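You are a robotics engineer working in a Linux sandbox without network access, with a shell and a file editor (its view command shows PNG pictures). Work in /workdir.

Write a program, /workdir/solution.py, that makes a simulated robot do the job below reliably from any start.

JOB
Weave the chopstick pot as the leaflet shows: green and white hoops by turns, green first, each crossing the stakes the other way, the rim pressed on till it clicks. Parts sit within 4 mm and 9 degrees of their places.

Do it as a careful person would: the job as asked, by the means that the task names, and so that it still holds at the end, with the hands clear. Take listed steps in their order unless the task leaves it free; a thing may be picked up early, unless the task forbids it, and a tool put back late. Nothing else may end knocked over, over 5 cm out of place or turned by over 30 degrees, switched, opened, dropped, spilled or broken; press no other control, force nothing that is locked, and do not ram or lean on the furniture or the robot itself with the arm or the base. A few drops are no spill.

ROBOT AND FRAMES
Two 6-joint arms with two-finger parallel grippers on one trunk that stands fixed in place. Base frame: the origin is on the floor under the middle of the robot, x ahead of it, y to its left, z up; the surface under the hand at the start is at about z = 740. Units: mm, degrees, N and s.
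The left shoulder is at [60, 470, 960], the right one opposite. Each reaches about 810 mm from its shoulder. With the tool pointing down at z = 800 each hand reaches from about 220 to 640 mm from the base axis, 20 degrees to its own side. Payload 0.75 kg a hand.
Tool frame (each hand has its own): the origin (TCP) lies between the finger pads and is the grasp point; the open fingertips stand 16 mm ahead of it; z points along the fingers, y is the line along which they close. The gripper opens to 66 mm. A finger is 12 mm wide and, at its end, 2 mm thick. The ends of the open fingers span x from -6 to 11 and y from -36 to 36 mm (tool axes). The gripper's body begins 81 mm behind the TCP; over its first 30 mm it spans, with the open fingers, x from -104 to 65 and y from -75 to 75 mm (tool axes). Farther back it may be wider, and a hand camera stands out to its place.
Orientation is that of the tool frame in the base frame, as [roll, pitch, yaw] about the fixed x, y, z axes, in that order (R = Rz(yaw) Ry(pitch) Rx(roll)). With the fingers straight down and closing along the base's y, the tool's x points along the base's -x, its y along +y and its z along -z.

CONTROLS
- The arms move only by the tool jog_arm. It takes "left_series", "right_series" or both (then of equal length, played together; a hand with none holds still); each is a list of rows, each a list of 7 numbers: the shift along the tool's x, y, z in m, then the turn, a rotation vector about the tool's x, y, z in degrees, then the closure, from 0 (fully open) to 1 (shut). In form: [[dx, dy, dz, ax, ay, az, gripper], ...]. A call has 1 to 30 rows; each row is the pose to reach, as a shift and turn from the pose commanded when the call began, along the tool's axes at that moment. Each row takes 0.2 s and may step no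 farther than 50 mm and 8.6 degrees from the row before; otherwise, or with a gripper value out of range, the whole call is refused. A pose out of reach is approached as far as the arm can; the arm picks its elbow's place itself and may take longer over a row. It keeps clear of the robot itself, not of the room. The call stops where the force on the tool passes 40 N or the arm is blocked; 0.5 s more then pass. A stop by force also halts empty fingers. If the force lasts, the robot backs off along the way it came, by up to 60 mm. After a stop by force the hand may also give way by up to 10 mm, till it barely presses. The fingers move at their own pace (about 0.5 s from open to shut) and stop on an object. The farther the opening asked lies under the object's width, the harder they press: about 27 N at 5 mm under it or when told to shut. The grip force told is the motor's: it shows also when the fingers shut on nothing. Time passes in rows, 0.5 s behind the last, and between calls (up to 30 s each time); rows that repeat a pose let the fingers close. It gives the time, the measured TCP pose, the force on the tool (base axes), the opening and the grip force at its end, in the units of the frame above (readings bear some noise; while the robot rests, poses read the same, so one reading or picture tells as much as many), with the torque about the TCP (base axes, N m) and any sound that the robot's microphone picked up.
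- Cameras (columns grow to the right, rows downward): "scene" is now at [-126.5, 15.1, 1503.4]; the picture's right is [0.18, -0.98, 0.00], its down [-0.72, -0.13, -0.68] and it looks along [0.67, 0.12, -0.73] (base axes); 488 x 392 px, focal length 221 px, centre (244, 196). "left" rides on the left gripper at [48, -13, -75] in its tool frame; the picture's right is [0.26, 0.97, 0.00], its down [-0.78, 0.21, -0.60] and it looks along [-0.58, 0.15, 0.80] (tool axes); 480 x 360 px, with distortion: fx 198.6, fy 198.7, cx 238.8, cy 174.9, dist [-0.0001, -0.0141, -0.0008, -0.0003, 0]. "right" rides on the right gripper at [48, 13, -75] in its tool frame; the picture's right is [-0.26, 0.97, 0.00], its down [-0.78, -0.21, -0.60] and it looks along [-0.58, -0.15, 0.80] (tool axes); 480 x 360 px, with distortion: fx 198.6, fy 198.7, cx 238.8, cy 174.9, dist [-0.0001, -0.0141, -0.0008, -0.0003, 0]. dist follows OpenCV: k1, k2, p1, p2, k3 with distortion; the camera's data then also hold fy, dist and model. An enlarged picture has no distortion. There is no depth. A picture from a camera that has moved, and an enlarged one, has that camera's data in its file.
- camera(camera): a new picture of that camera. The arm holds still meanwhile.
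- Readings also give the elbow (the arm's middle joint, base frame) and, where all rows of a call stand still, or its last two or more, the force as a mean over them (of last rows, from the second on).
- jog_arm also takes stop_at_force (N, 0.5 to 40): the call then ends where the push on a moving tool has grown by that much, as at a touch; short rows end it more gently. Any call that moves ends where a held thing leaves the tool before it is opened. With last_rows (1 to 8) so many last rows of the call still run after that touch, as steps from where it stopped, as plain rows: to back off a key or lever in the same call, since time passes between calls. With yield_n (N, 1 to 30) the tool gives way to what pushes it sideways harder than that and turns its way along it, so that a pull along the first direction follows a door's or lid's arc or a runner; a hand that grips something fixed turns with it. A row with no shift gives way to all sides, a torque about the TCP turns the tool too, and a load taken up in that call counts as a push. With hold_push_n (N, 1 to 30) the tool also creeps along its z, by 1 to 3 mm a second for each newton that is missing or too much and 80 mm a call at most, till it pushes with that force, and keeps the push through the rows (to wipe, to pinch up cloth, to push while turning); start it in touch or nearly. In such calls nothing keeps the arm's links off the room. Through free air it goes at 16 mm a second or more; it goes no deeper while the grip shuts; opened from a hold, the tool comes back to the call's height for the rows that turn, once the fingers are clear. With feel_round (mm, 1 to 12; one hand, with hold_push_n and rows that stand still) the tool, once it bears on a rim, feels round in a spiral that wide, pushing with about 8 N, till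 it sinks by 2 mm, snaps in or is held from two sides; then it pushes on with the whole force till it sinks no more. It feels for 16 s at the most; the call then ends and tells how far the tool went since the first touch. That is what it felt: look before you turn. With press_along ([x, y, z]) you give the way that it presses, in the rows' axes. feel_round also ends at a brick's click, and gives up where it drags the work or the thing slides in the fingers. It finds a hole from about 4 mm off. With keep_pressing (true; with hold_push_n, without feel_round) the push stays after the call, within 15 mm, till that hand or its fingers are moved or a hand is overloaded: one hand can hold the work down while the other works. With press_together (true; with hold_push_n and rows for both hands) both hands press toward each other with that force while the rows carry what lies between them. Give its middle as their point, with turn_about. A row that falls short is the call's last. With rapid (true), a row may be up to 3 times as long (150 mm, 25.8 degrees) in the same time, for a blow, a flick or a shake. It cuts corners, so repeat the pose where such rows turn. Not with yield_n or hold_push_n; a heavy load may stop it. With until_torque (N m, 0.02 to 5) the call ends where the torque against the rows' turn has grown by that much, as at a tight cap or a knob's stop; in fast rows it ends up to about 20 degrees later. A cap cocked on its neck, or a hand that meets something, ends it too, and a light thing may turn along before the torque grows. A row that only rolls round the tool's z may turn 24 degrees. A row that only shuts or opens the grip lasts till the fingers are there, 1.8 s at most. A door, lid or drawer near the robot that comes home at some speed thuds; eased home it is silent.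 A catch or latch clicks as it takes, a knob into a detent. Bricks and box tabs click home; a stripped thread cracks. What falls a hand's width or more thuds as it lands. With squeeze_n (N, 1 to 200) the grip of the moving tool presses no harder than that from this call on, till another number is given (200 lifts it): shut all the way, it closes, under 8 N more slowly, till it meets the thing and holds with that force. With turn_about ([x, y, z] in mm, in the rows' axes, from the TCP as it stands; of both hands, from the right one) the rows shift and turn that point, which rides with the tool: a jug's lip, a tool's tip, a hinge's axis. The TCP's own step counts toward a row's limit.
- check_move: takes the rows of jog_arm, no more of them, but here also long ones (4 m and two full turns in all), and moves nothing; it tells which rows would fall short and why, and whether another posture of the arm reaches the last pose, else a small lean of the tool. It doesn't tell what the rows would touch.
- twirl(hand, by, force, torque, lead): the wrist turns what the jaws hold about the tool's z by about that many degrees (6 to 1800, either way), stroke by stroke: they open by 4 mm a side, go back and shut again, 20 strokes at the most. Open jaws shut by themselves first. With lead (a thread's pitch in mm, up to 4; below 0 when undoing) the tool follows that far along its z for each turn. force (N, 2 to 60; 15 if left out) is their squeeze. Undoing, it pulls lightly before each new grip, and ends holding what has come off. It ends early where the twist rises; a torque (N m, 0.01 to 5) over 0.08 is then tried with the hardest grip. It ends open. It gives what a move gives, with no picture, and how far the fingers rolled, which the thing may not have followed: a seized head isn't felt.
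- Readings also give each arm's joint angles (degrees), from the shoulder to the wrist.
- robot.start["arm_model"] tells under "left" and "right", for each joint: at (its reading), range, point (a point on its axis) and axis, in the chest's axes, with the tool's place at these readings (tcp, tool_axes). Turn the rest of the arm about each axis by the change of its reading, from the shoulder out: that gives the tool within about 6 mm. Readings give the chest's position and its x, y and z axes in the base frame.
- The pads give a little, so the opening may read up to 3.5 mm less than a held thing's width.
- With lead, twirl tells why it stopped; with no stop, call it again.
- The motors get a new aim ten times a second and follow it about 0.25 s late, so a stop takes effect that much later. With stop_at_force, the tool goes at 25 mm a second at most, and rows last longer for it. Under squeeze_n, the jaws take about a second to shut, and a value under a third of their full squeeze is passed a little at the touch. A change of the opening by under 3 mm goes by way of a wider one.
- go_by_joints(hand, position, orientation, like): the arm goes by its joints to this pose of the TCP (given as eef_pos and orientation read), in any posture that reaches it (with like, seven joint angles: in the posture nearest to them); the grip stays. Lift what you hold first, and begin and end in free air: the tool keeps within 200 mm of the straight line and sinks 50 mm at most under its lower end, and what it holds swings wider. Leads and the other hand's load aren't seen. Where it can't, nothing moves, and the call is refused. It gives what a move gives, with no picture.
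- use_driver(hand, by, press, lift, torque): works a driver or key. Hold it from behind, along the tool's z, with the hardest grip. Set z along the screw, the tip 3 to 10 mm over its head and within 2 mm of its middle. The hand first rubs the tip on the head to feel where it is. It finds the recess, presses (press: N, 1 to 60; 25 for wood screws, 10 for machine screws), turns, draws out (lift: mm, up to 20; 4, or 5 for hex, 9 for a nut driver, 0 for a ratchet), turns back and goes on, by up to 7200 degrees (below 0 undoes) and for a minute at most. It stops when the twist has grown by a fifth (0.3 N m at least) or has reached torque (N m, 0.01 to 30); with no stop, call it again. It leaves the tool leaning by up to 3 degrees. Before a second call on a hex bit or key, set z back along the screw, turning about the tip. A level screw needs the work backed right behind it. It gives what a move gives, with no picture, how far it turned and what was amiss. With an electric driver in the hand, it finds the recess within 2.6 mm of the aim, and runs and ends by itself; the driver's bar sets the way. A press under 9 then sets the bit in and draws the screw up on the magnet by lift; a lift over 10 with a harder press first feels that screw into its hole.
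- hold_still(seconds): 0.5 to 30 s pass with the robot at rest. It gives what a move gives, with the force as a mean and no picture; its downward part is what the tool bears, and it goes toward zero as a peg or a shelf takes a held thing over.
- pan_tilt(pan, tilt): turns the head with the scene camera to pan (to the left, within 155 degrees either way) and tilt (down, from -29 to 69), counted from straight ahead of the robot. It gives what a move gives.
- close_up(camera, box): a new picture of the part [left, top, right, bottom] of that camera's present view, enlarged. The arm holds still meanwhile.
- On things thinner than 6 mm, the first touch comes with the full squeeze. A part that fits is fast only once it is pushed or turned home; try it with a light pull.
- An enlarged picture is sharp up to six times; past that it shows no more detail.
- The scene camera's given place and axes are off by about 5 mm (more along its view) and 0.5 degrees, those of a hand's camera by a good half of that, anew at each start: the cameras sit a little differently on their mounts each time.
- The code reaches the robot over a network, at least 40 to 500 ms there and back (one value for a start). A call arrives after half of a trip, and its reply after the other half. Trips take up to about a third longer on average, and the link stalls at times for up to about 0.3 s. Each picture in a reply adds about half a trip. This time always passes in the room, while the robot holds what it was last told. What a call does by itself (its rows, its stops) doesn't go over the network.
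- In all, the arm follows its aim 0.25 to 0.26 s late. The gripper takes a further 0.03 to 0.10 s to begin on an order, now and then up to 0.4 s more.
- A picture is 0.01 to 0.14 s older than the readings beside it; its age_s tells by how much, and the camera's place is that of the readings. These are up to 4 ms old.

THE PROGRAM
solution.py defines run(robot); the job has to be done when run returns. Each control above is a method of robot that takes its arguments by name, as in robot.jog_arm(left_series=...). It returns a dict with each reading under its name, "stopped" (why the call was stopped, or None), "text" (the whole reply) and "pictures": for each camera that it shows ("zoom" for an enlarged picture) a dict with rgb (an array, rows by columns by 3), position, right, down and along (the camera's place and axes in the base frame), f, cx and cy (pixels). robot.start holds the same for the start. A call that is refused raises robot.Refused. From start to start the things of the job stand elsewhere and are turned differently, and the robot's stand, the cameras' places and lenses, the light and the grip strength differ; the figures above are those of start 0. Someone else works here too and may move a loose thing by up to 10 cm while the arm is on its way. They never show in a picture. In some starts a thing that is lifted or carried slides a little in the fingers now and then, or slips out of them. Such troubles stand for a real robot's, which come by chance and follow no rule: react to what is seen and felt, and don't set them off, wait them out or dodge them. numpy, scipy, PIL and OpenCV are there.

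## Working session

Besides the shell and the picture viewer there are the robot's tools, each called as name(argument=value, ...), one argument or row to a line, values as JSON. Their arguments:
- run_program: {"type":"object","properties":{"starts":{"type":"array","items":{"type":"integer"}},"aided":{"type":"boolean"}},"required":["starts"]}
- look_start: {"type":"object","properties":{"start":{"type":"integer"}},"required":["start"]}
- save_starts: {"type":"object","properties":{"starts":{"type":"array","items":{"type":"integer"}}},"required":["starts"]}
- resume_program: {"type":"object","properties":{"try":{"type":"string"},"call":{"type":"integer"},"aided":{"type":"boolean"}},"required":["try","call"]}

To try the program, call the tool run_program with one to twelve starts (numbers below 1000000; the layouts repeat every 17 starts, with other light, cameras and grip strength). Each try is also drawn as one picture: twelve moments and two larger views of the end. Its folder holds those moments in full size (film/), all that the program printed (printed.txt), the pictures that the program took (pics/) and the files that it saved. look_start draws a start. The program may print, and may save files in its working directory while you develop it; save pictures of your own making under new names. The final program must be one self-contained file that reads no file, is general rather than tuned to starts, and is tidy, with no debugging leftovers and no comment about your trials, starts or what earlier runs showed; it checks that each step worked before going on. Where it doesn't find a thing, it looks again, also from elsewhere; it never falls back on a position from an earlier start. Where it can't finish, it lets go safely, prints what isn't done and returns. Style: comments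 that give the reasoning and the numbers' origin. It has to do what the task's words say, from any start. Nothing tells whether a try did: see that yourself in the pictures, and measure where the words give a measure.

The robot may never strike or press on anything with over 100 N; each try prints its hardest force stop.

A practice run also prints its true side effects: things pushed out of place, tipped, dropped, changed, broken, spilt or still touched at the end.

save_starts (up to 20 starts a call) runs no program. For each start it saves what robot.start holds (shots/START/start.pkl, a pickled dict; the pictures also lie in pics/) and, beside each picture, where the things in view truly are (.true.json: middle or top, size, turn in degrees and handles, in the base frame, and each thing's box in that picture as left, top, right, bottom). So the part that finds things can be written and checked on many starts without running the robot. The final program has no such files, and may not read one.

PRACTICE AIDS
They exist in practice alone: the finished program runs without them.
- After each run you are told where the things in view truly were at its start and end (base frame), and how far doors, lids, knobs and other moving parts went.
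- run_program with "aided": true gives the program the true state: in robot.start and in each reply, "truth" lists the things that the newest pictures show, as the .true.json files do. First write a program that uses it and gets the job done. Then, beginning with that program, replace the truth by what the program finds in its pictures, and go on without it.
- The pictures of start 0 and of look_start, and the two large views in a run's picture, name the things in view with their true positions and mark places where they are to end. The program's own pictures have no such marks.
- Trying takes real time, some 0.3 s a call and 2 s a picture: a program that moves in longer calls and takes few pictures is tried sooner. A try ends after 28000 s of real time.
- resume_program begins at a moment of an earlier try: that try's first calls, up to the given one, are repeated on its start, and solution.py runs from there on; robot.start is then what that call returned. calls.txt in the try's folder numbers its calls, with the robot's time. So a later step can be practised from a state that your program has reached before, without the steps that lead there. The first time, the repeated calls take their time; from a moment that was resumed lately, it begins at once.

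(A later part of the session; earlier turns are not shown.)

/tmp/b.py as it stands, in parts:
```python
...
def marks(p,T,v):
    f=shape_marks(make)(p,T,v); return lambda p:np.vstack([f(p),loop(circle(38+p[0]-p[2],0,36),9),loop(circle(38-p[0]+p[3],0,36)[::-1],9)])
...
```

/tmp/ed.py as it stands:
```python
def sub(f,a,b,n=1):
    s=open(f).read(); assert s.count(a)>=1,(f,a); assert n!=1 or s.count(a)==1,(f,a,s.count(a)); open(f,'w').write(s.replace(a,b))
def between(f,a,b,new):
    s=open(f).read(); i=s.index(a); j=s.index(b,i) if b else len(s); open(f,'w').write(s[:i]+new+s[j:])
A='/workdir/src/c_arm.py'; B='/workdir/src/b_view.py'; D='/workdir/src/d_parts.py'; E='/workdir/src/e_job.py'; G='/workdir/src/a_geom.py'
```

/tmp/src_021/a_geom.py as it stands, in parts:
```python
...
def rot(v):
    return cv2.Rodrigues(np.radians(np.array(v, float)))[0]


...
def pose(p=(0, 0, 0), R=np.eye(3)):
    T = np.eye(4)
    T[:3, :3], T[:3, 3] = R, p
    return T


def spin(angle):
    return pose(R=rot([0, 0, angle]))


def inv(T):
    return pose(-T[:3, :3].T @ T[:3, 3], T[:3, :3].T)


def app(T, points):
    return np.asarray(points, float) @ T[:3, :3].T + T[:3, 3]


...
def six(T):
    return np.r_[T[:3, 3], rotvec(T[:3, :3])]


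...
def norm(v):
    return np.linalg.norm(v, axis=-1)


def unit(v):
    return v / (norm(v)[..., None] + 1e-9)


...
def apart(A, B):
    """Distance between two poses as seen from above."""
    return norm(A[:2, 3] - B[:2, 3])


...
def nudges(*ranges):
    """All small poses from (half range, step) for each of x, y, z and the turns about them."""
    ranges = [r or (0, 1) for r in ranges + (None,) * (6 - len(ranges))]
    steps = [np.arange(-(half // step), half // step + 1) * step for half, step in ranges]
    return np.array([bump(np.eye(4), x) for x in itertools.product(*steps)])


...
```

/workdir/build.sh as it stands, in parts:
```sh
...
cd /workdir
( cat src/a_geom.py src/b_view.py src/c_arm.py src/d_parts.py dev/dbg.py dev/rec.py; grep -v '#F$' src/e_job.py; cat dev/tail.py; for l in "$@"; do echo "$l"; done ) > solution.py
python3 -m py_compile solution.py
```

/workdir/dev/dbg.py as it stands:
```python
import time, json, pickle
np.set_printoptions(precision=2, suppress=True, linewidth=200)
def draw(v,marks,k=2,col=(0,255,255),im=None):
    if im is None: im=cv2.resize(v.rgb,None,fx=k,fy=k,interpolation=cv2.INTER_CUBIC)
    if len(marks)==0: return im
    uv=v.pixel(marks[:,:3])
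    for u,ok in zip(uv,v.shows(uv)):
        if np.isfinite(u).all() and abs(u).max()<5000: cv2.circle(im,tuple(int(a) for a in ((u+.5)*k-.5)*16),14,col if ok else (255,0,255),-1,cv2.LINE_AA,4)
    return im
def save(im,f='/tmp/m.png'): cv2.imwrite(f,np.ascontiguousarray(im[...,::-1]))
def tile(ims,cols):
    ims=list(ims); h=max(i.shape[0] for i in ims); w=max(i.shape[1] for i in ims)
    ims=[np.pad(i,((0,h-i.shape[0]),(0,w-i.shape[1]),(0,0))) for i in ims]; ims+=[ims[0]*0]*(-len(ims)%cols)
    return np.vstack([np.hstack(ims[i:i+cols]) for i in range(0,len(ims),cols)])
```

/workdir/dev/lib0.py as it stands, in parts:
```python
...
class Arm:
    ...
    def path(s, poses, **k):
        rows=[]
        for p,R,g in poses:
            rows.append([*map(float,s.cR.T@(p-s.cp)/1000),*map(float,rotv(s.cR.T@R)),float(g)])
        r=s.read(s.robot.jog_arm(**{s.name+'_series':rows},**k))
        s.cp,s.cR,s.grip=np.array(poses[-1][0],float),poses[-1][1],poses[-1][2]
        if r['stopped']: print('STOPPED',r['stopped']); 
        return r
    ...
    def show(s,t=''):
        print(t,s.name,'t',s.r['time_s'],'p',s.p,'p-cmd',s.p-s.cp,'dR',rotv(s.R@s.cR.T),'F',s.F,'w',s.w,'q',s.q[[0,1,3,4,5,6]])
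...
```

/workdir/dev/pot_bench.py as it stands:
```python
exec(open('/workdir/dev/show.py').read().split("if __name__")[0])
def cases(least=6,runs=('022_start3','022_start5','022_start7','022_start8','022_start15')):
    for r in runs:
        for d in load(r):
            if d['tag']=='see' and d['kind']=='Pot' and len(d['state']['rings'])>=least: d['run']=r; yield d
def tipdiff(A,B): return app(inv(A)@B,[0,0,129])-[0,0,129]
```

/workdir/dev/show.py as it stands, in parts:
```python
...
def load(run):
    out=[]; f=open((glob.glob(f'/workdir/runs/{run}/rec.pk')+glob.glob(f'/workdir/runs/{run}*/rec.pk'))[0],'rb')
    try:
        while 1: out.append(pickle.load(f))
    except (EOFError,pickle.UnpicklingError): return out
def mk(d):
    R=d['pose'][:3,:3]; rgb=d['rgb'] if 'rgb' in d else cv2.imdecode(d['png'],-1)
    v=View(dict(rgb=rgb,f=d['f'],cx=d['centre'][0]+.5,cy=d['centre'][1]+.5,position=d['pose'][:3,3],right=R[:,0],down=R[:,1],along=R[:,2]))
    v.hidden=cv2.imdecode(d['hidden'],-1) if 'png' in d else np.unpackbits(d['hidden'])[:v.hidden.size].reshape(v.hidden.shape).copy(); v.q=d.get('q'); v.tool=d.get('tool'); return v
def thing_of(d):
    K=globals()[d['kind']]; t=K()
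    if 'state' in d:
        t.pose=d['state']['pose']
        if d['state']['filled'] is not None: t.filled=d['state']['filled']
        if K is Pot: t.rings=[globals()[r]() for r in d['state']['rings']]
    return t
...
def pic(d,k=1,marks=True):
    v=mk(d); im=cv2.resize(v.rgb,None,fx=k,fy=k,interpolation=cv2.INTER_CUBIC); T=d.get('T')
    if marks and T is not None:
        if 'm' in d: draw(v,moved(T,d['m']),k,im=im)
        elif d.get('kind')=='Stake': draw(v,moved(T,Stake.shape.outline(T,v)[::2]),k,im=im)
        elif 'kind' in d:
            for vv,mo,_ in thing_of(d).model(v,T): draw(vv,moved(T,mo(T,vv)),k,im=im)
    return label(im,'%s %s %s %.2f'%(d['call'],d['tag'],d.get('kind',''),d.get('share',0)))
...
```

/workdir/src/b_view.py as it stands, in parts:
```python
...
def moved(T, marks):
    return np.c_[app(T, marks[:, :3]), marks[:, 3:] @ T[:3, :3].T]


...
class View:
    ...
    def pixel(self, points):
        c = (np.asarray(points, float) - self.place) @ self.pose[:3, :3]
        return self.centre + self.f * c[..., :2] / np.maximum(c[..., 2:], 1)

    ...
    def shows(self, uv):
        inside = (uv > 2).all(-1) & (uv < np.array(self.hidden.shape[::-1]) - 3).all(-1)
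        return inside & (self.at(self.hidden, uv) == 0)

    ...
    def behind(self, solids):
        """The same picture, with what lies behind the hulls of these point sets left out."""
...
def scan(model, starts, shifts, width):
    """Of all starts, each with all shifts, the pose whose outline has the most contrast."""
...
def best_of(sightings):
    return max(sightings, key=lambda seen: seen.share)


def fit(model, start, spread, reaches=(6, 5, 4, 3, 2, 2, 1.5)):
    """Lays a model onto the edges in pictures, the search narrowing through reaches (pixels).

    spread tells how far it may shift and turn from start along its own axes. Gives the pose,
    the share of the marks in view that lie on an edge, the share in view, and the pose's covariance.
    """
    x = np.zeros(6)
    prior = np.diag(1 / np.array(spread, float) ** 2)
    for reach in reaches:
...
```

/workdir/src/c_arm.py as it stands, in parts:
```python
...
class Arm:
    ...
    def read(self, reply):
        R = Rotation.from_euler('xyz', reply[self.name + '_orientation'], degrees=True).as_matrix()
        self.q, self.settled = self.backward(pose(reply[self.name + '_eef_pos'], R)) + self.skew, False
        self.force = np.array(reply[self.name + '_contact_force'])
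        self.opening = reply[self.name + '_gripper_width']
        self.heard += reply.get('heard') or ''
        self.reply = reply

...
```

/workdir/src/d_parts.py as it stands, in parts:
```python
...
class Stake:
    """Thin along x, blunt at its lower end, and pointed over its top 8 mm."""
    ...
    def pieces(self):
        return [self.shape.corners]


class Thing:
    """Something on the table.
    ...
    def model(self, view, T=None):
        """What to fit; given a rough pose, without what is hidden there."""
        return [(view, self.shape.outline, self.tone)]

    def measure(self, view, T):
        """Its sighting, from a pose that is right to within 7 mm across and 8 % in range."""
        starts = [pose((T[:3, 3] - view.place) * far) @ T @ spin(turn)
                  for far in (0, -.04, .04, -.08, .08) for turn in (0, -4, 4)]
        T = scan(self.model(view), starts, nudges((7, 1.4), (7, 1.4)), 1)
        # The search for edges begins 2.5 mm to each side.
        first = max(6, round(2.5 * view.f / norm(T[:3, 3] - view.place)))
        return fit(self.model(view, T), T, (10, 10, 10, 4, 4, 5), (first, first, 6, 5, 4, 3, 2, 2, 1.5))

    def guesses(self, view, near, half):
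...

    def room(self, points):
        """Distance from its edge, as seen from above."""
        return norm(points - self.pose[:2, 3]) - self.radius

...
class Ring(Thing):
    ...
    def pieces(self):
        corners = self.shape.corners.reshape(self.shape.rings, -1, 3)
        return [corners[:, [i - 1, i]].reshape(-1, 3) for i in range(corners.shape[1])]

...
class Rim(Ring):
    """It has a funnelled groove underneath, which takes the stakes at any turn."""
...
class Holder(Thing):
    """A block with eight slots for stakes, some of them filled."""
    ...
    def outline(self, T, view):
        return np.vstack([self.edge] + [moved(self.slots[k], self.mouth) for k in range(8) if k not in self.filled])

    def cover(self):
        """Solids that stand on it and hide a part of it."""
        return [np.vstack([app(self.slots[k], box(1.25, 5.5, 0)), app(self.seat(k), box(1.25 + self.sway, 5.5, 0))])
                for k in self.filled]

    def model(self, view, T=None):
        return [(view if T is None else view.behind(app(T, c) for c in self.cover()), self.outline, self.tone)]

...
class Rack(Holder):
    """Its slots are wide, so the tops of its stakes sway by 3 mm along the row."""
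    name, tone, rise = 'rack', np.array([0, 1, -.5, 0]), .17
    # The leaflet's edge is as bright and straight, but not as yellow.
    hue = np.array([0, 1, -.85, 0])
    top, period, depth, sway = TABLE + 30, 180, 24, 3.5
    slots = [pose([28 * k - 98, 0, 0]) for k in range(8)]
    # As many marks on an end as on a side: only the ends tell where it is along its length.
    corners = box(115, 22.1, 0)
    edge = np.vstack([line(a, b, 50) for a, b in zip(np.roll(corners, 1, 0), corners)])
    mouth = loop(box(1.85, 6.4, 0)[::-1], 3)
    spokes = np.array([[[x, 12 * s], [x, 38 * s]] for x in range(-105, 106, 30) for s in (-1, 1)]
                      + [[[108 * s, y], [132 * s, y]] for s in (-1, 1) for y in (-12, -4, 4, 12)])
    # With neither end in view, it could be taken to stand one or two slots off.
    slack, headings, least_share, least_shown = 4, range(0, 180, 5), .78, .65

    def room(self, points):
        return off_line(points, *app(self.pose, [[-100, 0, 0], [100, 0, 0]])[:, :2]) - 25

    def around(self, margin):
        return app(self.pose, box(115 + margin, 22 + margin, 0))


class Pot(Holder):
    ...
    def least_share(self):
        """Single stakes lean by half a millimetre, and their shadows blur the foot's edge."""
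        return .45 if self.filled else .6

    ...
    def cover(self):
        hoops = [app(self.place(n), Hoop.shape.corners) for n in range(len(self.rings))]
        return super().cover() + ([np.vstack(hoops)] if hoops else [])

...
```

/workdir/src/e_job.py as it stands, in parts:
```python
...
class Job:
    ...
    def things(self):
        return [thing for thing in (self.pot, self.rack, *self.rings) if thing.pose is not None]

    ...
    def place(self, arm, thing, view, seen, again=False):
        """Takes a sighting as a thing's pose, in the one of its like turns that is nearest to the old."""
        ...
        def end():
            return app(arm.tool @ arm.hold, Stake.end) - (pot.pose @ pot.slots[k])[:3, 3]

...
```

```bash
cd /workdir && cat > /tmp/t.py <<'E'
exec(open('/workdir/dev/pot_bench.py').read())
src=open('src/b_view.py').read(); exec(src[src.index('def fit('):].replace('< 1.2)','< max(1.2,.6*reach))'))
rng=np.random.default_rng(0); hits=lambda s:s.share*s.shown
res={}
ds=[d for d in cases(6) if len(d['state']['rings'])<8][int(sys.argv[1])::2]
for d in ds:
    v=mk(d); p=thing_of(d); T0=d['T0']
    tipf=lambda T,x: T@pose([0,0,129])@pose(x[:3],rot(x[3:]))@pose([0,0,-129])
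    F=lambda T,sp,re: fit(p.model(v,T),T,sp,re)
    W=(10,10,10,4,4,5); N=(5,5,5,1.5,1.5,3)
    S=[tipf(T0,rng.normal(size=6)*[1.2,1.2,1.5,.4,.4,.7]) for _ in range(5)]
    for k,(sp,re) in dict(tight=(N,(16,12,8,6,5,4,3,2,2,1.5)),l4=(N,(16,12,10,8,6,5,4,4)),l6=(N,(16,12,10,8,6,6,6)),l6w=(W,(16,12,10,8,6,6,6)),l8=(N,(20,16,12,10,8,8,8))).items():
        l=[F(T,sp,re) for T in S]; P=np.array([tipdiff(T0,s.pose) for s in l]); m=np.median(P,0)
        bad=F(tipf(T0,np.array([14,9,0,0,0,15.])),sp,re)
        res.setdefault(k,[]).append([norm((P-m)[:,:2]).max(),abs(P-m)[:,2].max(),norm(m[:2]),np.median([s.share for s in l]),bad.share])
for k,l in res.items():
    l=np.array(l); print(k,len(l),'spread xy',np.percentile(l[:,0],[50,75,90]),'z',np.percentile(l[:,1],[50,75,90]),'off prior',np.percentile(l[:,2],[50,75]),'share',np.percentile(l[:,3],[0,5,50]),'bad',np.percentile(l[:,4],[50,90,100]))
E
python3 /tmp/t.py 0 > /tmp/o0 & python3 /tmp/t.py 1 > /tmp/o1; wait; cat /tmp/o0 /tmp/o1
```

```text
tight 47 spread xy [0.22 0.9  1.46] z [0.21 0.77 2.52] off prior [0.82 1.49] share [0.53 0.56 0.66] bad [0.23 0.33 0.46]
l4 47 spread xy [0.26 0.9  1.47] z [0.24 0.87 2.42] off prior [0.79 1.57] share [0.66 0.71 0.81] bad [0.35 0.5  0.57]
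l6 47 spread xy [0.28 0.85 1.47] z [0.22 0.58 2.31] off prior [0.79 1.41] share [0.76 0.8  0.89] bad [0.44 0.61 0.69]
l6w 47 spread xy [0.29 0.87 1.6 ] z [0.21 0.86 2.58] off prior [0.78 1.46] share [0.74 0.79 0.91] bad [0.44 0.63 0.69]
l8 47 spread xy [0.19 0.7  1.04] z [0.18 0.57 1.38] off prior [0.78 1.38] share [0.79 0.85 0.96] bad [0.54 0.71 0.81]
tight 46 spread xy [0.29 1.06 2.68] z [0.38 0.99 4.58] off prior [0.59 1.37] share [0.54 0.55 0.66] bad [0.23 0.33 0.38]
l4 46 spread xy [0.16 0.87 2.42] z [0.21 1.1  3.81] off prior [0.63 1.34] share [0.69 0.73 0.79] bad [0.36 0.5  0.63]
l6 46 spread xy [0.16 0.9  2.36] z [0.21 0.82 4.44] off prior [0.66 1.66] share [0.75 0.82 0.9 ] bad [0.45 0.63 0.7 ]
l6w 46 spread xy [0.16 0.97 2.37] z [0.18 1.67 5.45] off prior [0.67 1.65] share [0.74 0.82 0.9 ] bad [0.44 0.62 0.66]
l8 46 spread xy [0.15 0.46 2.1 ] z [0.15 0.61 1.53] off prior [0.66 1.73] share [0.88 0.9  0.95] bad [0.54 0.71 0.82]
```

```bash
cd /workdir && cat > /tmp/t.py <<'E'
exec(open('/workdir/dev/pot_bench.py').read())
rng=np.random.default_rng(0); hits=lambda s:s.share*s.shown
out=[]
ds=[d for d in cases(6) if len(d['state']['rings'])<8][1::2]
for d in ds:
    v=mk(d); p=thing_of(d); T0=d['T0']
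    tipf=lambda T,x: T@pose([0,0,129])@pose(x[:3],rot(x[3:]))@pose([0,0,-129])
    S=[tipf(T0,rng.normal(size=6)*[1.2,1.2,1.5,.4,.4,.7]) for _ in range(5)]
    l=[fit(p.model(v,T),T,(5,5,5,1.5,1.5,3),(16,12,8,6,5,4,3,2,2,1.5)) for T in S]
    b=max(l,key=hits); w=max(l,key=lambda s:norm(tipdiff(b.pose,s.pose)[:2])*(hits(s)>.85*hits(b)))
    out.append((norm(tipdiff(b.pose,w.pose)[:2]),d,b,w))
out.sort(key=lambda o:-o[0]); ims=[]
for e,d,b,w in out[:3]:
    print(d['run'],d['call'],tipdiff(b.pose,w.pose),six(inv(b.pose)@w.pose)[3:])
    ims+=[pic(dict(d,T=s.pose,share=s.share),2) for s in (b,w)]
print([round(o[0],1) for o in out[:14]])
save(tile(ims,2))
E
python3 /tmp/t.py
```

```text
022_start3 582 [ 2.11 -2.16 -3.55] [1.13 0.93 0.23]
022_start8 647 [ 1.92 -0.31  0.38] [ 1.13  2.08 -3.02]
022_start15 709 [-0.49  1.37  1.36] [-0.55 -0.25 -1.11]
[np.float64(3.0), np.float64(1.9), np.float64(1.5), np.float64(1.4), np.float64(1.3), np.float64(1.2), np.float64(1.2), np.float64(1.0), np.float64(0.9), np.float64(0.6), np.float64(0.6), np.float64(0.6), np.float64(0.4), np.float64(0.4)]
```

View /tmp/m.png

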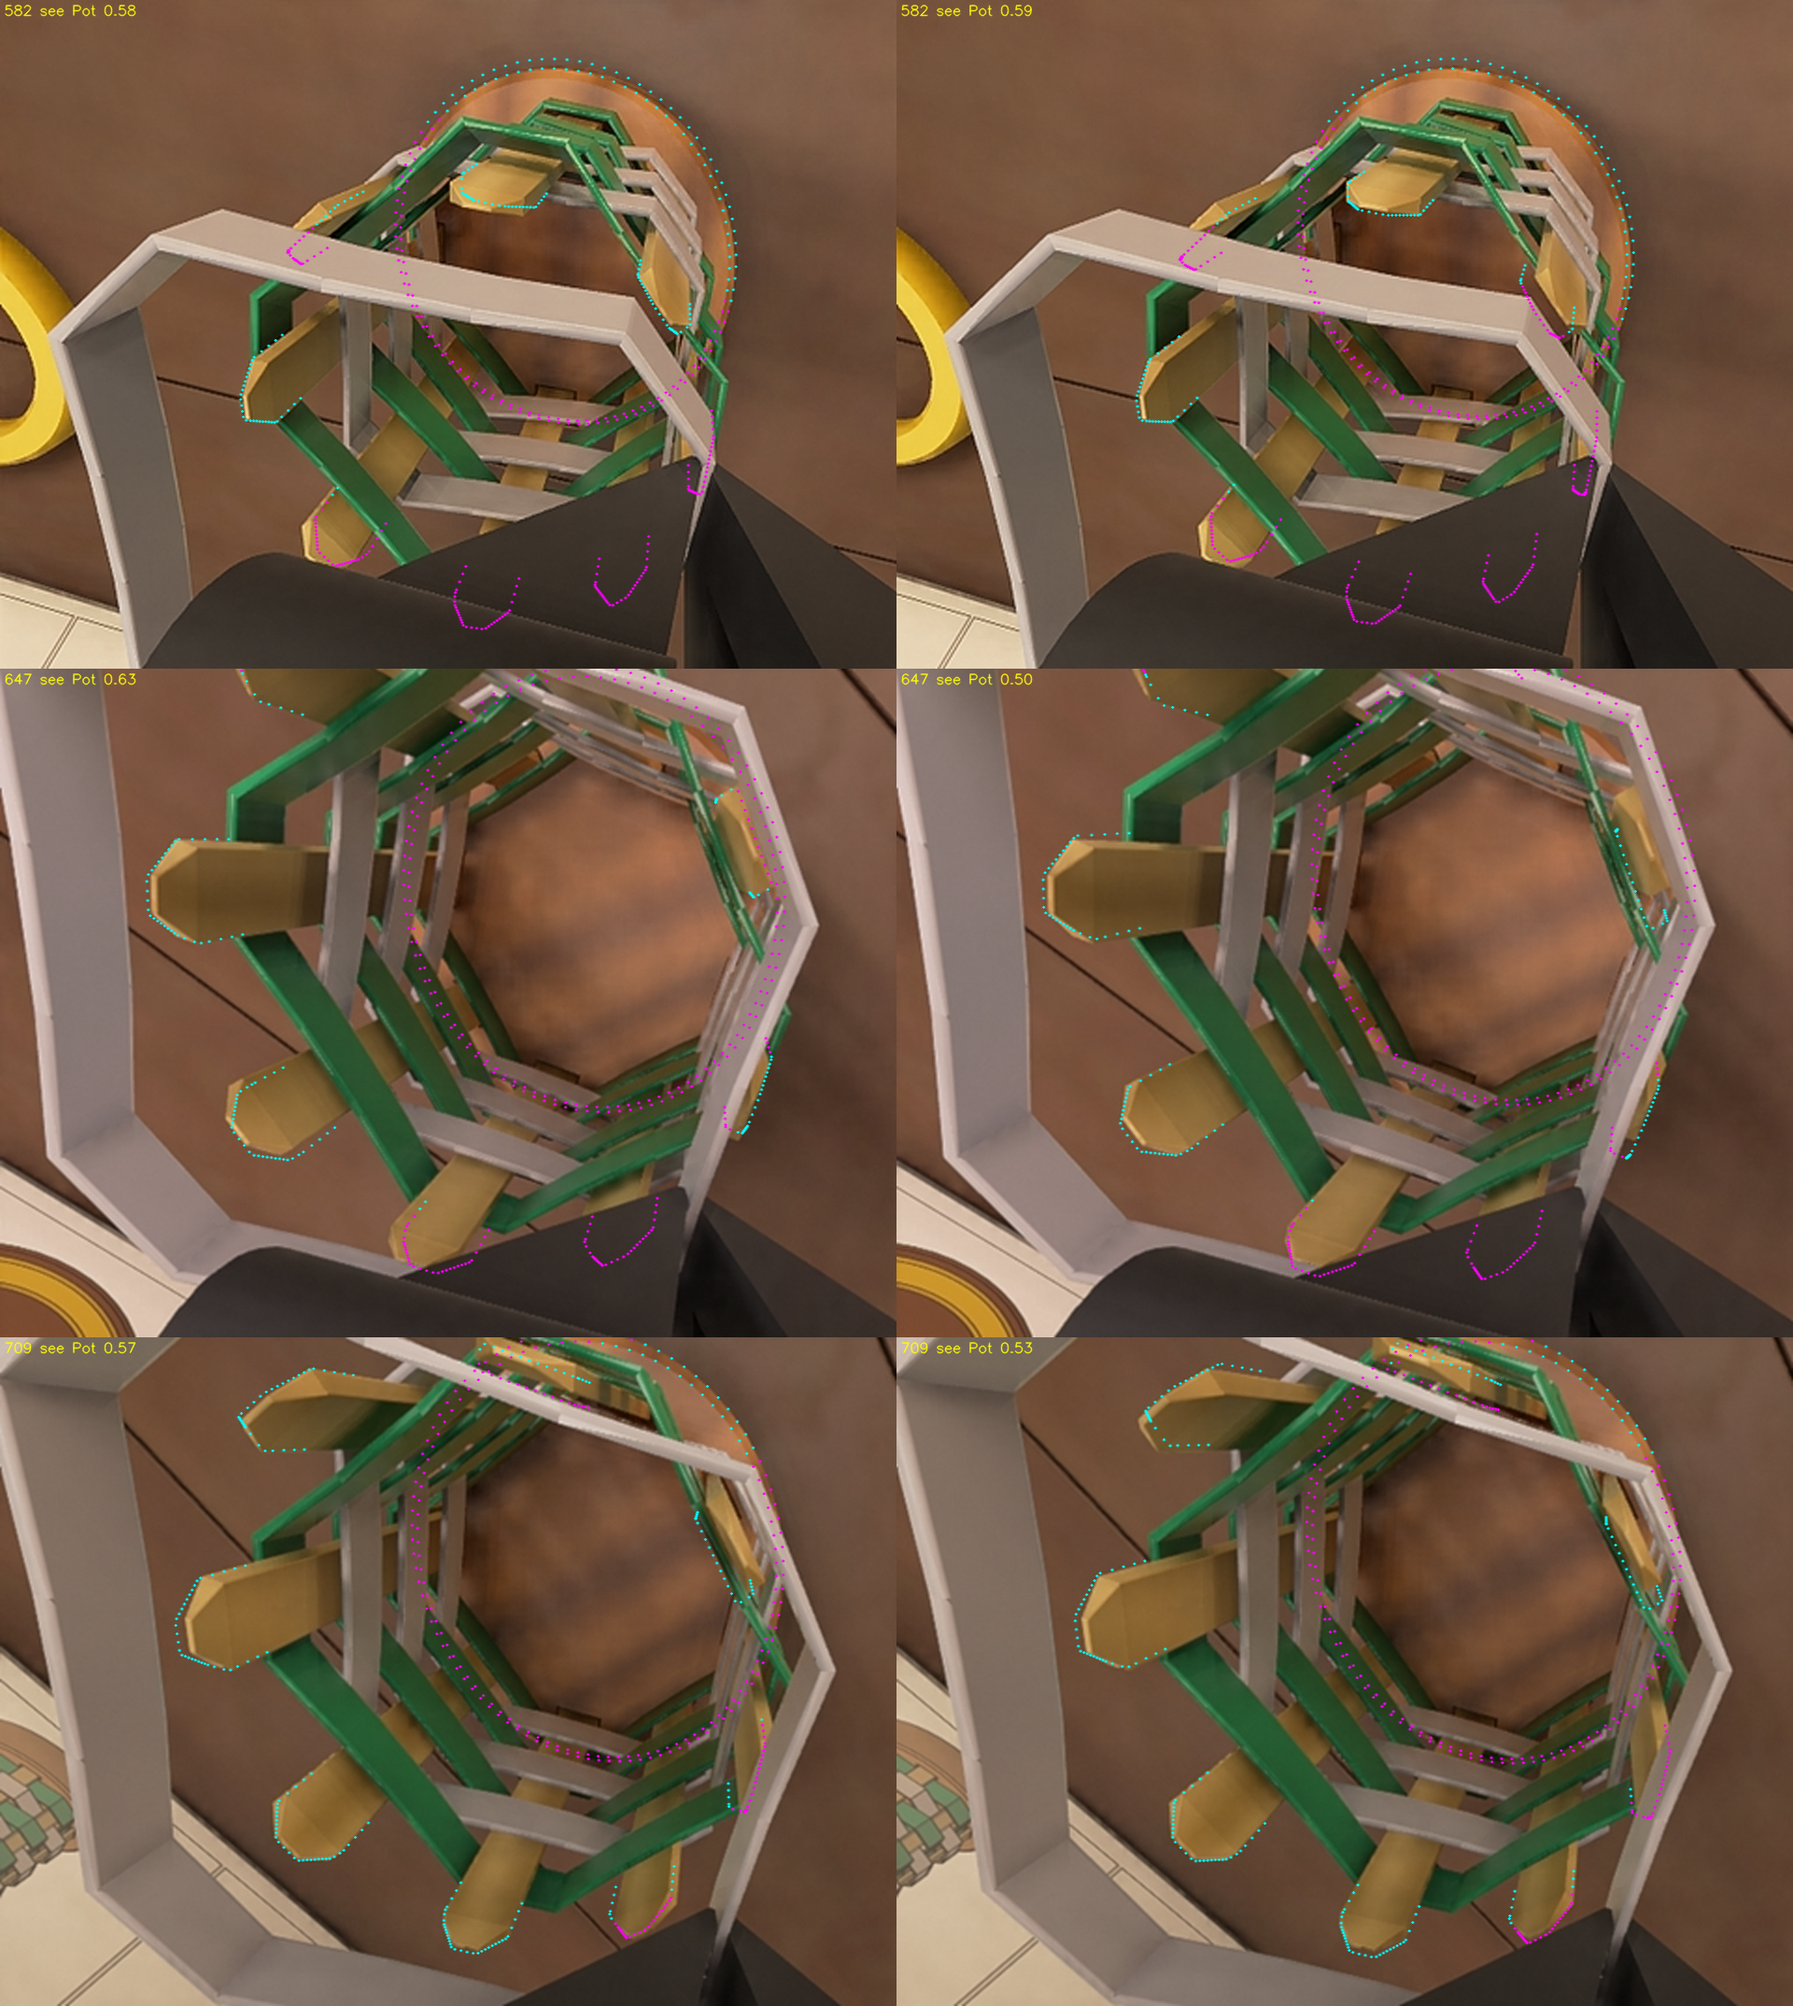

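```bash
cd /workdir && cat > /tmp/t.py <<'E'
exec(open('/workdir/dev/pot_bench.py').read())
rng=np.random.default_rng(0); hits=lambda s:s.share*s.shown
res={}; tone=Stake.tone.copy()
ds=[d for d in cases(5) if len(d['state']['rings'])<8][int(sys.argv[1])::2]
for d in ds:
    v=mk(d); p=thing_of(d); T0=d['T0']
    tipf=lambda T,x: T@pose([0,0,129])@pose(x[:3],rot(x[3:]))@pose([0,0,-129])
    N=(5,5,5,1.5,1.5,3); S=[tipf(T0,rng.normal(size=6)*[1.2,1.2,1.5,.4,.4,.7]) for _ in range(4)]
    for k,t in dict(a=tone,b=tone*.5,c=tone*.3,d=np.array([-1,2.2,-1,-1.2])*.5,e=np.array([-1,2.2,-1,-1.35])*.4).items():
        Stake.tone=t
        l=[fit(p.model(v,T),T,N,(16,12,8,6,5,4,3,2,2,1.5)) for T in S]; P=np.array([tipdiff(T0,s.pose) for s in l]); m=np.median(P,0)
        bad=tipf(T0,np.array([14,9,0,0,0,15.])); bad=fit(p.model(v,bad),bad,N)
        res.setdefault(k,[]).append([norm((P-m)[:,:2]).max(),abs(P-m)[:,2].max(),norm(m[:2]),np.median([s.share for s in l]),bad.share])
for k,l in res.items():
    l=np.array(l); print(k,len(l),'spread xy',np.percentile(l[:,0],[50,75,90]),'z',np.percentile(l[:,1],[50,75,90]),'off prior',np.percentile(l[:,2],[50,75]),'share',np.percentile(l[:,3],[0,5,50]),'bad',np.percentile(l[:,4],[50,90,100]))
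E
python3 /tmp/t.py 0 > /tmp/o0 & python3 /tmp/t.py 1 > /tmp/o1; wait; cat /tmp/o0 /tmp/o1
```

```text
a 68 spread xy [0.05 0.31 1.62] z [0.07 0.52 2.06] off prior [0.5  1.37] share [0.49 0.57 0.67] bad [0.17 0.26 0.33]
b 68 spread xy [0.08 0.5  1.67] z [0.1  0.42 2.12] off prior [0.48 1.06] share [0.46 0.56 0.66] bad [0.14 0.21 0.28]
c 68 spread xy [0.13 0.59 1.32] z [0.14 0.53 1.92] off prior [0.46 1.18] share [0.33 0.5  0.63] bad [0.12 0.18 0.23]
d 68 spread xy [0.12 0.61 2.19] z [0.09 0.71 2.72] off prior [0.52 1.3 ] share [0.48 0.55 0.66] bad [0.12 0.22 0.25]
e 68 spread xy [0.09 0.57 2.53] z [0.11 0.71 2.49] off prior [0.49 1.26] share [0.41 0.55 0.65] bad [0.12 0.19 0.23]
a 67 spread xy [0.09 0.41 1.89] z [0.09 0.57 1.58] off prior [0.54 0.98] share [0.53 0.56 0.68] bad [0.15 0.24 0.28]
b 67 spread xy [0.12 0.33 1.11] z [0.11 0.46 2.02] off prior [0.5  0.99] share [0.46 0.55 0.67] bad [0.14 0.22 0.26]
c 67 spread xy [0.13 0.46 1.26] z [0.14 0.44 2.27] off prior [0.54 1.12] share [0.38 0.47 0.65] bad [0.11 0.19 0.24]
d 67 spread xy [0.08 0.33 1.79] z [0.09 0.54 2.66] off prior [0.61 1.09] share [0.46 0.55 0.66] bad [0.12 0.22 0.26]
e 67 spread xy [0.09 0.33 1.36] z [0.12 0.45 2.28] off prior [0.51 1.02] share [0.41 0.51 0.66] bad [0.11 0.2  0.25]
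```

```bash
cd /workdir && cat > /tmp/e1.py <<'E'
exec(open('/tmp/ed.py').read())
sub(B,'''    return max(sightings, key=lambda seen: seen.share)''','''    """The one with the most marks on edges; by its share alone, a pose would gain by hiding marks."""
    return max(sightings, key=lambda seen: seen.share * seen.shown)''')
sub(D,'''        T = scan(self.model(view), starts, nudges((7, 1.4), (7, 1.4)), 1)
        # The search for edges begins 2.5 mm to each side.
        first = max(6, round(2.5 * view.f / norm(T[:3, 3] - view.place)))
        return fit(self.model(view, T), T, (10, 10, 10, 4, 4, 5), (first, first, 6, 5, 4, 3, 2, 2, 1.5))
''','''        rough = scan(self.model(view), starts, nudges((7, 1.4), (7, 1.4)), 1)
        # The search for edges begins 2.5 mm to each side.
        first = max(6, round(2.5 * view.f / norm(T[:3, 3] - view.place)))
        reaches = first, first, 6, 5, 4, 3, 2, 2, 1.5
        # With little of it in view, the scan may stray from a pose that was nearly right.
        return best_of([fit(self.model(view, rough), rough, (10, 10, 10, 4, 4, 5), reaches),
                        fit(self.model(view, T), T, (5, 5, 5, 1.5, 1.5, 3), (2 * first, 1.5 * first, *reaches))])
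''')
sub(D,'''    # With neither end in view, it could be taken to stand one or two slots off.
    slack, headings, least_share, least_shown = 4, range(0, 180, 5), .78, .65
''','''    slack, headings, least_share, least_shown = 4, range(0, 180, 5), .78, .2

    def find(self, view, near, half):
        """With neither end in view, it could be taken to stand one or two slots off."""
        def ends_shown(T):
            clear = view.behind(app(T, solid) for solid in self.cover())
            return [clear.shows(view.pixel(app(T, end[:, :3]))).mean() for end in np.split(self.edge, 4)[1::2]]
        return [seen for seen in super().find(view, near, half) if max(ends_shown(seen.pose)) > .6]
''')
sub(D,'''return .45 if self.filled else .6''','''return .4 if self.filled else .6''')
E
python3 /tmp/e1.py
cat > /tmp/t.py <<'E'
exec(open('/workdir/dev/show.py').read().split("if __name__")[0])
R=load('022_start15'); ims=[]
for d in R:
    if d['tag'] in('woven','after') and d['call']>765:
        v=mk(d); p=thing_of(d); p.rings=p.rings[:8]
        top=p.pose@pose([0,0,137]); r=Rim().measure(v,top)
        v2=v.behind(app(r.pose,c) for c in Rim().pieces())
        s=p.measure(v2,p.pose)
        print(d['call'],'rim',round(r.share,2),'pot',round(s.share,2),round(s.shown,2),six(inv(s.pose)@r.pose))
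        im=pic(dict(d,T=None)); draw(v,moved(r.pose,Rim.shape.outline(r.pose,v)),1,im=im)
        for vv,mo,_ in p.model(v2,s.pose): draw(vv,moved(s.pose,mo(s.pose,vv)),1,im=im)
        ims.append(im)
save(tile(ims,4))
E
python3 /tmp/t.py
```

```text
770 rim 0.83 pot 0.72 0.19 [  5.01   8.14 145.12  -4.01   1.92  -0.91]
772 rim 0.77 pot 0.58 0.25 [  0.35   2.69 137.85  -1.67   0.03  -4.01]
827 rim 0.78 pot 0.56 0.26 [  0.37  -1.37 136.76  -1.27  -0.43  -4.66]
829 rim 0.85 pot 0.56 0.32 [  0.45   0.12 138.28  -0.68   1.43  -0.21]
```

View /tmp/m.png

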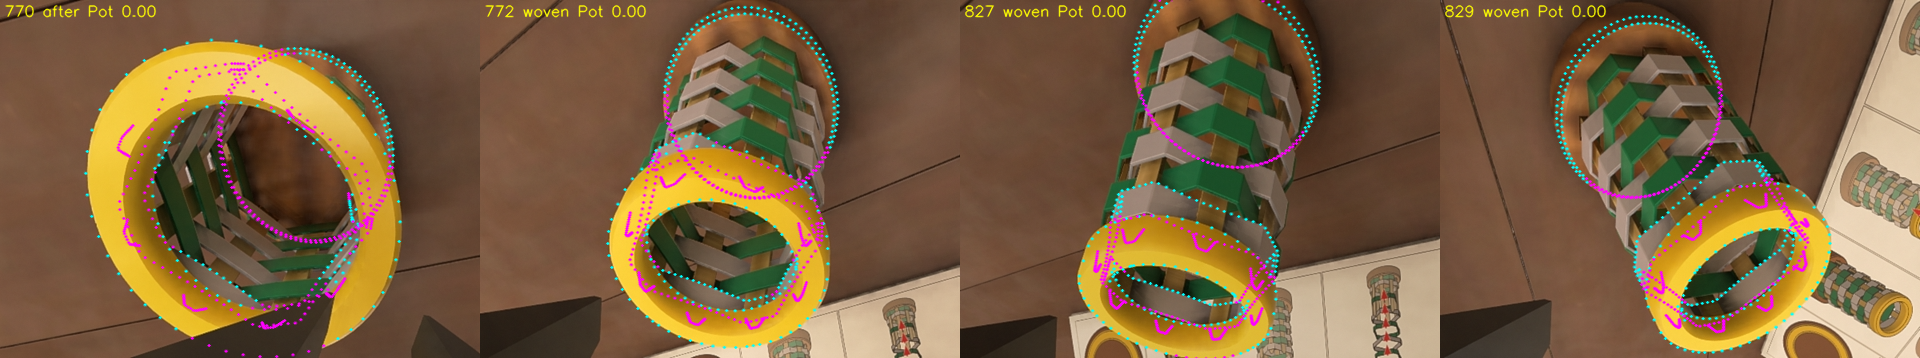

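```bash
cd /workdir && cat > /tmp/t.py <<'E'
exec(open('/workdir/dev/show.py').read().split("if __name__")[0])
res={}; ims=[]
for s in eval(sys.argv[1]):
    for d in load(f'022_start{s}'):
        if d['tag'] in('woven','after') and len(d['state']['rings'])<9:
            v=mk(d); p=thing_of(d); n=len(p.rings)-1; h=p.rings[-1]
            sp=p.measure(v,p.pose)
            vv=v.behind(app(sp.pose,c) for c in Holder.cover(p)) if sys.argv[2]=='1' else v
            def F(T): return fit(h.model(vv),T,(1,1,1,1,1,2),(6,4,3,2,2))
            a=F(sp.pose@p.place(n)); b=F(sp.pose@p.place(n+2)) if n<7 else a._replace(share=0); c=F(sp.pose@p.place(n)@spin(45)); e=F(sp.pose@p.place(n+1)@spin(45))
            res.setdefault((d['tag'],n%2),[]).append([sp.share,a.share,a.shown,b.share,c.share,e.share])
            if n in (0,5) and s==3:
                im=pic(dict(d,T=None)); draw(vv,moved(a.pose,h.shape.outline(a.pose,v)),1,im=im); ims.append(im)
for k,l in sorted(res.items()):
    l=np.array(l); print(k,'pot',l[:,0].min().round(2),'true',np.percentile(l[:,1],[0,10,50]),'shown',l[:,2].min().round(2),'false max',l[:,3:].max(0),'margin',(l[:,1]-l[:,3:].max(1)).min().round(2))
if ims: save(tile(ims,4))
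E
python3 /tmp/t.py "(3,5,7,8,15)" 0 > /tmp/o0 & python3 /tmp/t.py "(3,5,7,8,15)" 1 > /tmp/o1; wait; cat /tmp/o0; echo; cat /tmp/o1
```

```text
('after', 0) pot 0.53 true [0.33 0.46 0.65] shown 0.52 false max [0.35 0.29 0.6 ] margin 0.01
('after', 1) pot 0.48 true [0.37 0.61 0.7 ] shown 0.59 false max [0.32 0.42 0.57] margin -0.04
('woven', 0) pot 0.55 true [0.2  0.43 0.6 ] shown 1.0 false max [0.19 0.27 0.48] margin -0.07
('woven', 1) pot 0.48 true [0.53 0.59 0.64] shown 1.0 false max [0.26 0.42 0.55] margin 0.05

('after', 0) pot 0.53 true [0.38 0.58 0.79] shown 0.24 false max [0.44 0.33 0.7 ] margin 0.12
('after', 1) pot 0.48 true [0.34 0.58 0.82] shown 0.25 false max [0.42 0.56 0.68] margin -0.01
('woven', 0) pot 0.55 true [0.24 0.68 0.78] shown 0.24 false max [0.2  0.34 0.59] margin -0.1
('woven', 1) pot 0.48 true [0.57 0.67 0.79] shown 0.28 false max [0.17 0.53 0.61] margin 0.1
```

View /tmp/m.png

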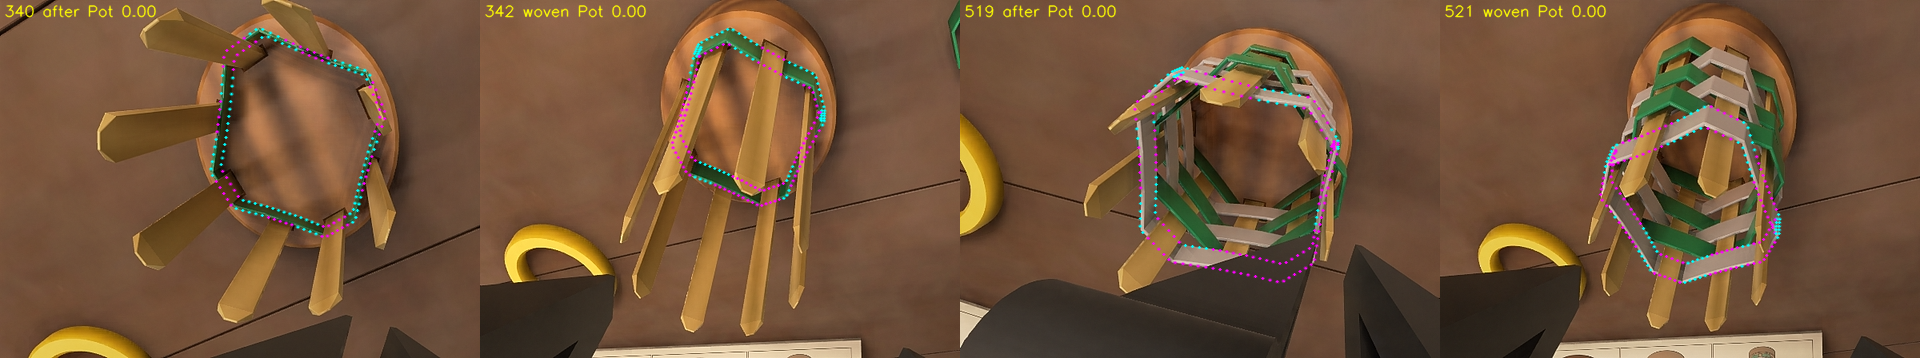

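```bash
cd /workdir && cat > /tmp/t.py <<'E'
exec(open('/workdir/dev/show.py').read().split("if __name__")[0])
sys.path.insert(0,'/workdir/dev'); from layouts import things
for r in eval(sys.argv[1]):
    s=int(r.split('start')[1]); st=np.array([t['centre'] for t in things(s%17) if 'stake' in t['name']]); mid=st.mean(0)[:2]; ax=unit((st[-1]-st[0])[:2])
    out=[]
    for d in [d for d in load(r) if d['tag']=='over' and d.get('arm')=='left'][:9]:
        v=mk(d); rack=Rack(range(8))
        al=Thing.find(rack,v,d['spot'],230); ok=rack.find(v,d['spot'],230)
        for x in al: out.append('%s%+.0f/%.0f'%('' if any(apart(x.pose,o.pose)<1 for o in ok) else 'x',(x.pose[:2,3]-mid)@ax,norm(x.pose[:2,3]-mid)))
        out.append('|')
    print(r,' '.join(out),flush=True)
E
python3 /tmp/t.py "['022_start%d'%s for s in (0,9,11,3,5)]" > /tmp/o0 & python3 /tmp/t.py "['022_start%d'%s for s in (14,16,7,8,15)]" > /tmp/o1; wait; cat /tmp/o0 /tmp/o1
```

```text
022_start0 x-6/7 | x-2/3 | +1/7 | | | | | | +2/8 |
022_start9 x-3/19 | x-51/51 x+7/7 | -0/1 | | | | | x+4/6 | -0/1 |
022_start11 x-4/22 | -5/14 | -9/17 | | | | | x-7/14 | |
022_start3 | | +25/28 | | | | | | +27/30 |
022_start5 +0/9 | -3/7 | -3/3 | | | | | x-1/7 | |
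022_start14 | | -13/30 | | | | | x-1/23 +95/115 | -14/31 |
022_start16 | | x+2/2 | | | | | | x+1/2 |
022_start7 | | +6/11 | | | | | | +7/11 |
022_start8 | | x+7/11 | | |
022_start15 | | +8/16 | | |
```

```bash
cd /workdir && cat > /tmp/e2.py <<'E'
exec(open('/tmp/ed.py').read())
between(D,'''        """With neither end in view, it could be taken''','''    def room(self, points):
        return off_line''','''        """It also fits one or two slots off, but less well."""
        found = super().find(view, near, half)
        return found and [best_of(found)]

''')
sub(D,'''    slack, headings, least_share, least_shown = 4, range(0, 180, 5), .78, .2''','''    slack, headings, least_share = 4, range(0, 180, 5), .78''')
E
python3 /tmp/e2.py
cat > /tmp/t.py <<'E'
exec(open('/workdir/dev/show.py').read().split("if __name__")[0])
res={}; ims=[]
for s in eval(sys.argv[1]):
    for d in load(f'022_start{s}'):
        if d['tag'] in('woven','after') and len(d['state']['rings'])<9:
            v=mk(d); p=thing_of(d); n=len(p.rings)-1; h=p.rings[-1]
            sp=p.measure(v,p.pose)
            vv=v.behind(app(sp.pose,c) for c in Holder.cover(p))
            def F(T):
                T=scan(h.model(vv),[T@spin(a) for a in (0,-2,2)],nudges((2.4,.6),(2.4,.6),(2,1)),.7)
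                return fit(h.model(vv),T,(1,1,1,1,1,2),(6,4,3,2,2))
            a=F(sp.pose@p.place(n)); b=F(sp.pose@p.place(n+2)) if n<7 else a._replace(share=0); c=F(sp.pose@p.place(n)@spin(45))
            res.setdefault((d['tag'],n%2),[]).append([sp.share,a.share,a.shown,b.share,c.share])
            if a.share<.6:
                im=pic(dict(d,T=None,share=a.share)); draw(vv,moved(a.pose,h.shape.outline(a.pose,v)),1,im=im); ims.append(im)
for k,l in sorted(res.items()):
    l=np.array(l); print(k,'pot',l[:,0].min().round(2),'true',np.percentile(l[:,1],[0,10,50]),'shown',l[:,2].min().round(2),'false max',l[:,3:].max(0),np.median(l[:,3:],0))
if ims: save(tile(ims[:8],4))
E
python3 /tmp/t.py "(3,5,7,8,15)"
```

```text
('after', 0) pot 0.53 true [0.51 0.66 0.81] shown 0.25 false max [0.44 0.4 ] [0.23 0.25]
('after', 1) pot 0.48 true [0.61 0.68 0.82] shown 0.26 false max [0.45 0.55] [0.26 0.37]
('woven', 0) pot 0.55 true [0.26 0.68 0.74] shown 0.24 false max [0.2  0.31] [0.09 0.2 ]
('woven', 1) pot 0.48 true [0.6  0.67 0.82] shown 0.29 false max [0.35 0.53] [0.11 0.35]
```

View /tmp/m.png

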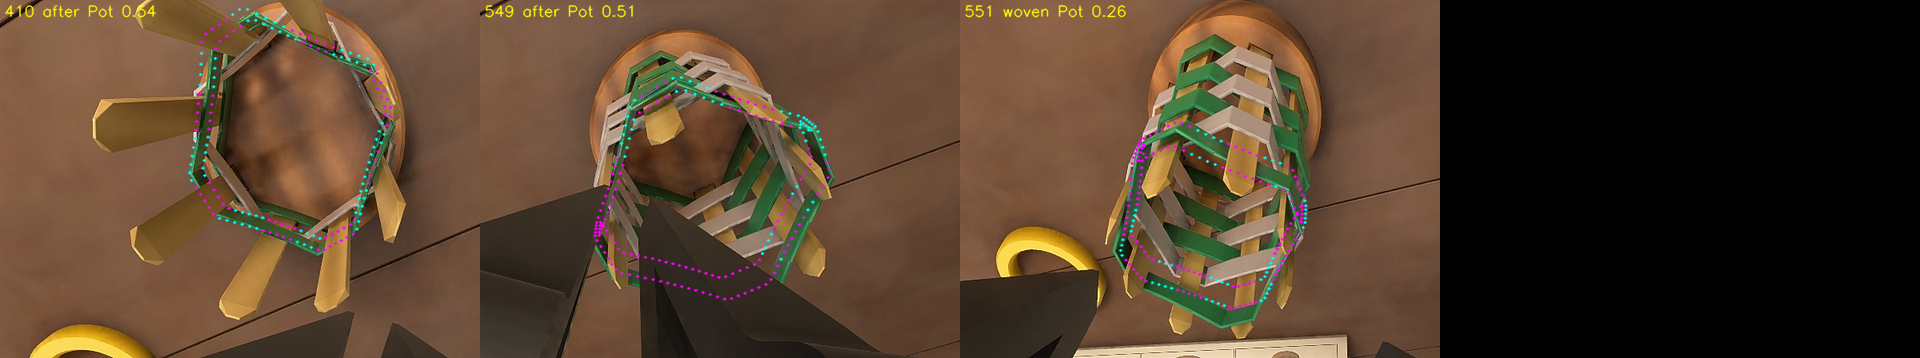

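```bash
cd /workdir && cat > /tmp/t.py <<'E'
exec(open('/workdir/dev/show.py').read().split("if __name__")[0])
ims=[]
for s in (3,5,7,8,15):
    R=load(f'022_start{s}')
    for d in R:
        if d['tag'] in('woven','after'):
            n=len(d['state']['rings']); foot=d['truth'][0]['centre']
            hs=sorted([(t['centre'][2],t['tilt']) for t in d['truth'] if 'hoop' in t['name'] and norm(np.subtract(t['centre'],foot)[:2])<20])
            if any(t>1 or min((z-773)%15,15-(z-773)%15)>1 for z,t in hs) or (d['call'],n) in ((549,7),(551,7),(410,3)): print(s,d['call'],d['tag'],n,hs)
            if (d['call'],n) in ((549,7),(551,7),(410,3)):
                v=mk(d); p=thing_of(d); sp=p.measure(v,p.pose); print(six(inv(p.pose)@sp.pose),sp.share); ims.append(pic(dict(d,T=sp.pose),1.3))
save(tile(ims,3))
E
python3 /tmp/t.py
```

```text
3 410 after 3 [(773.0, 0), (788.0, 0), (803.0, 0)]
[-0.64  0.08 -0.38 -0.04  0.03  0.24] 0.7563636363636363
3 549 after 7 [(773.0, 0), (788.0, 0), (803.0, 0), (818.0, 0), (833.0, 0), (848.0, 0), (873.0, 16)]
[ 2.76 -0.37 -2.27 -0.02 -0.14  1.26] 0.677570093457944
3 551 woven 7 [(773.0, 0), (788.0, 0), (803.0, 0), (818.0, 0), (833.0, 0), (848.0, 0), (873.0, 16)]
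[1.04 3.81 0.97 1.26 0.46 1.21] 0.5537190082644629
```

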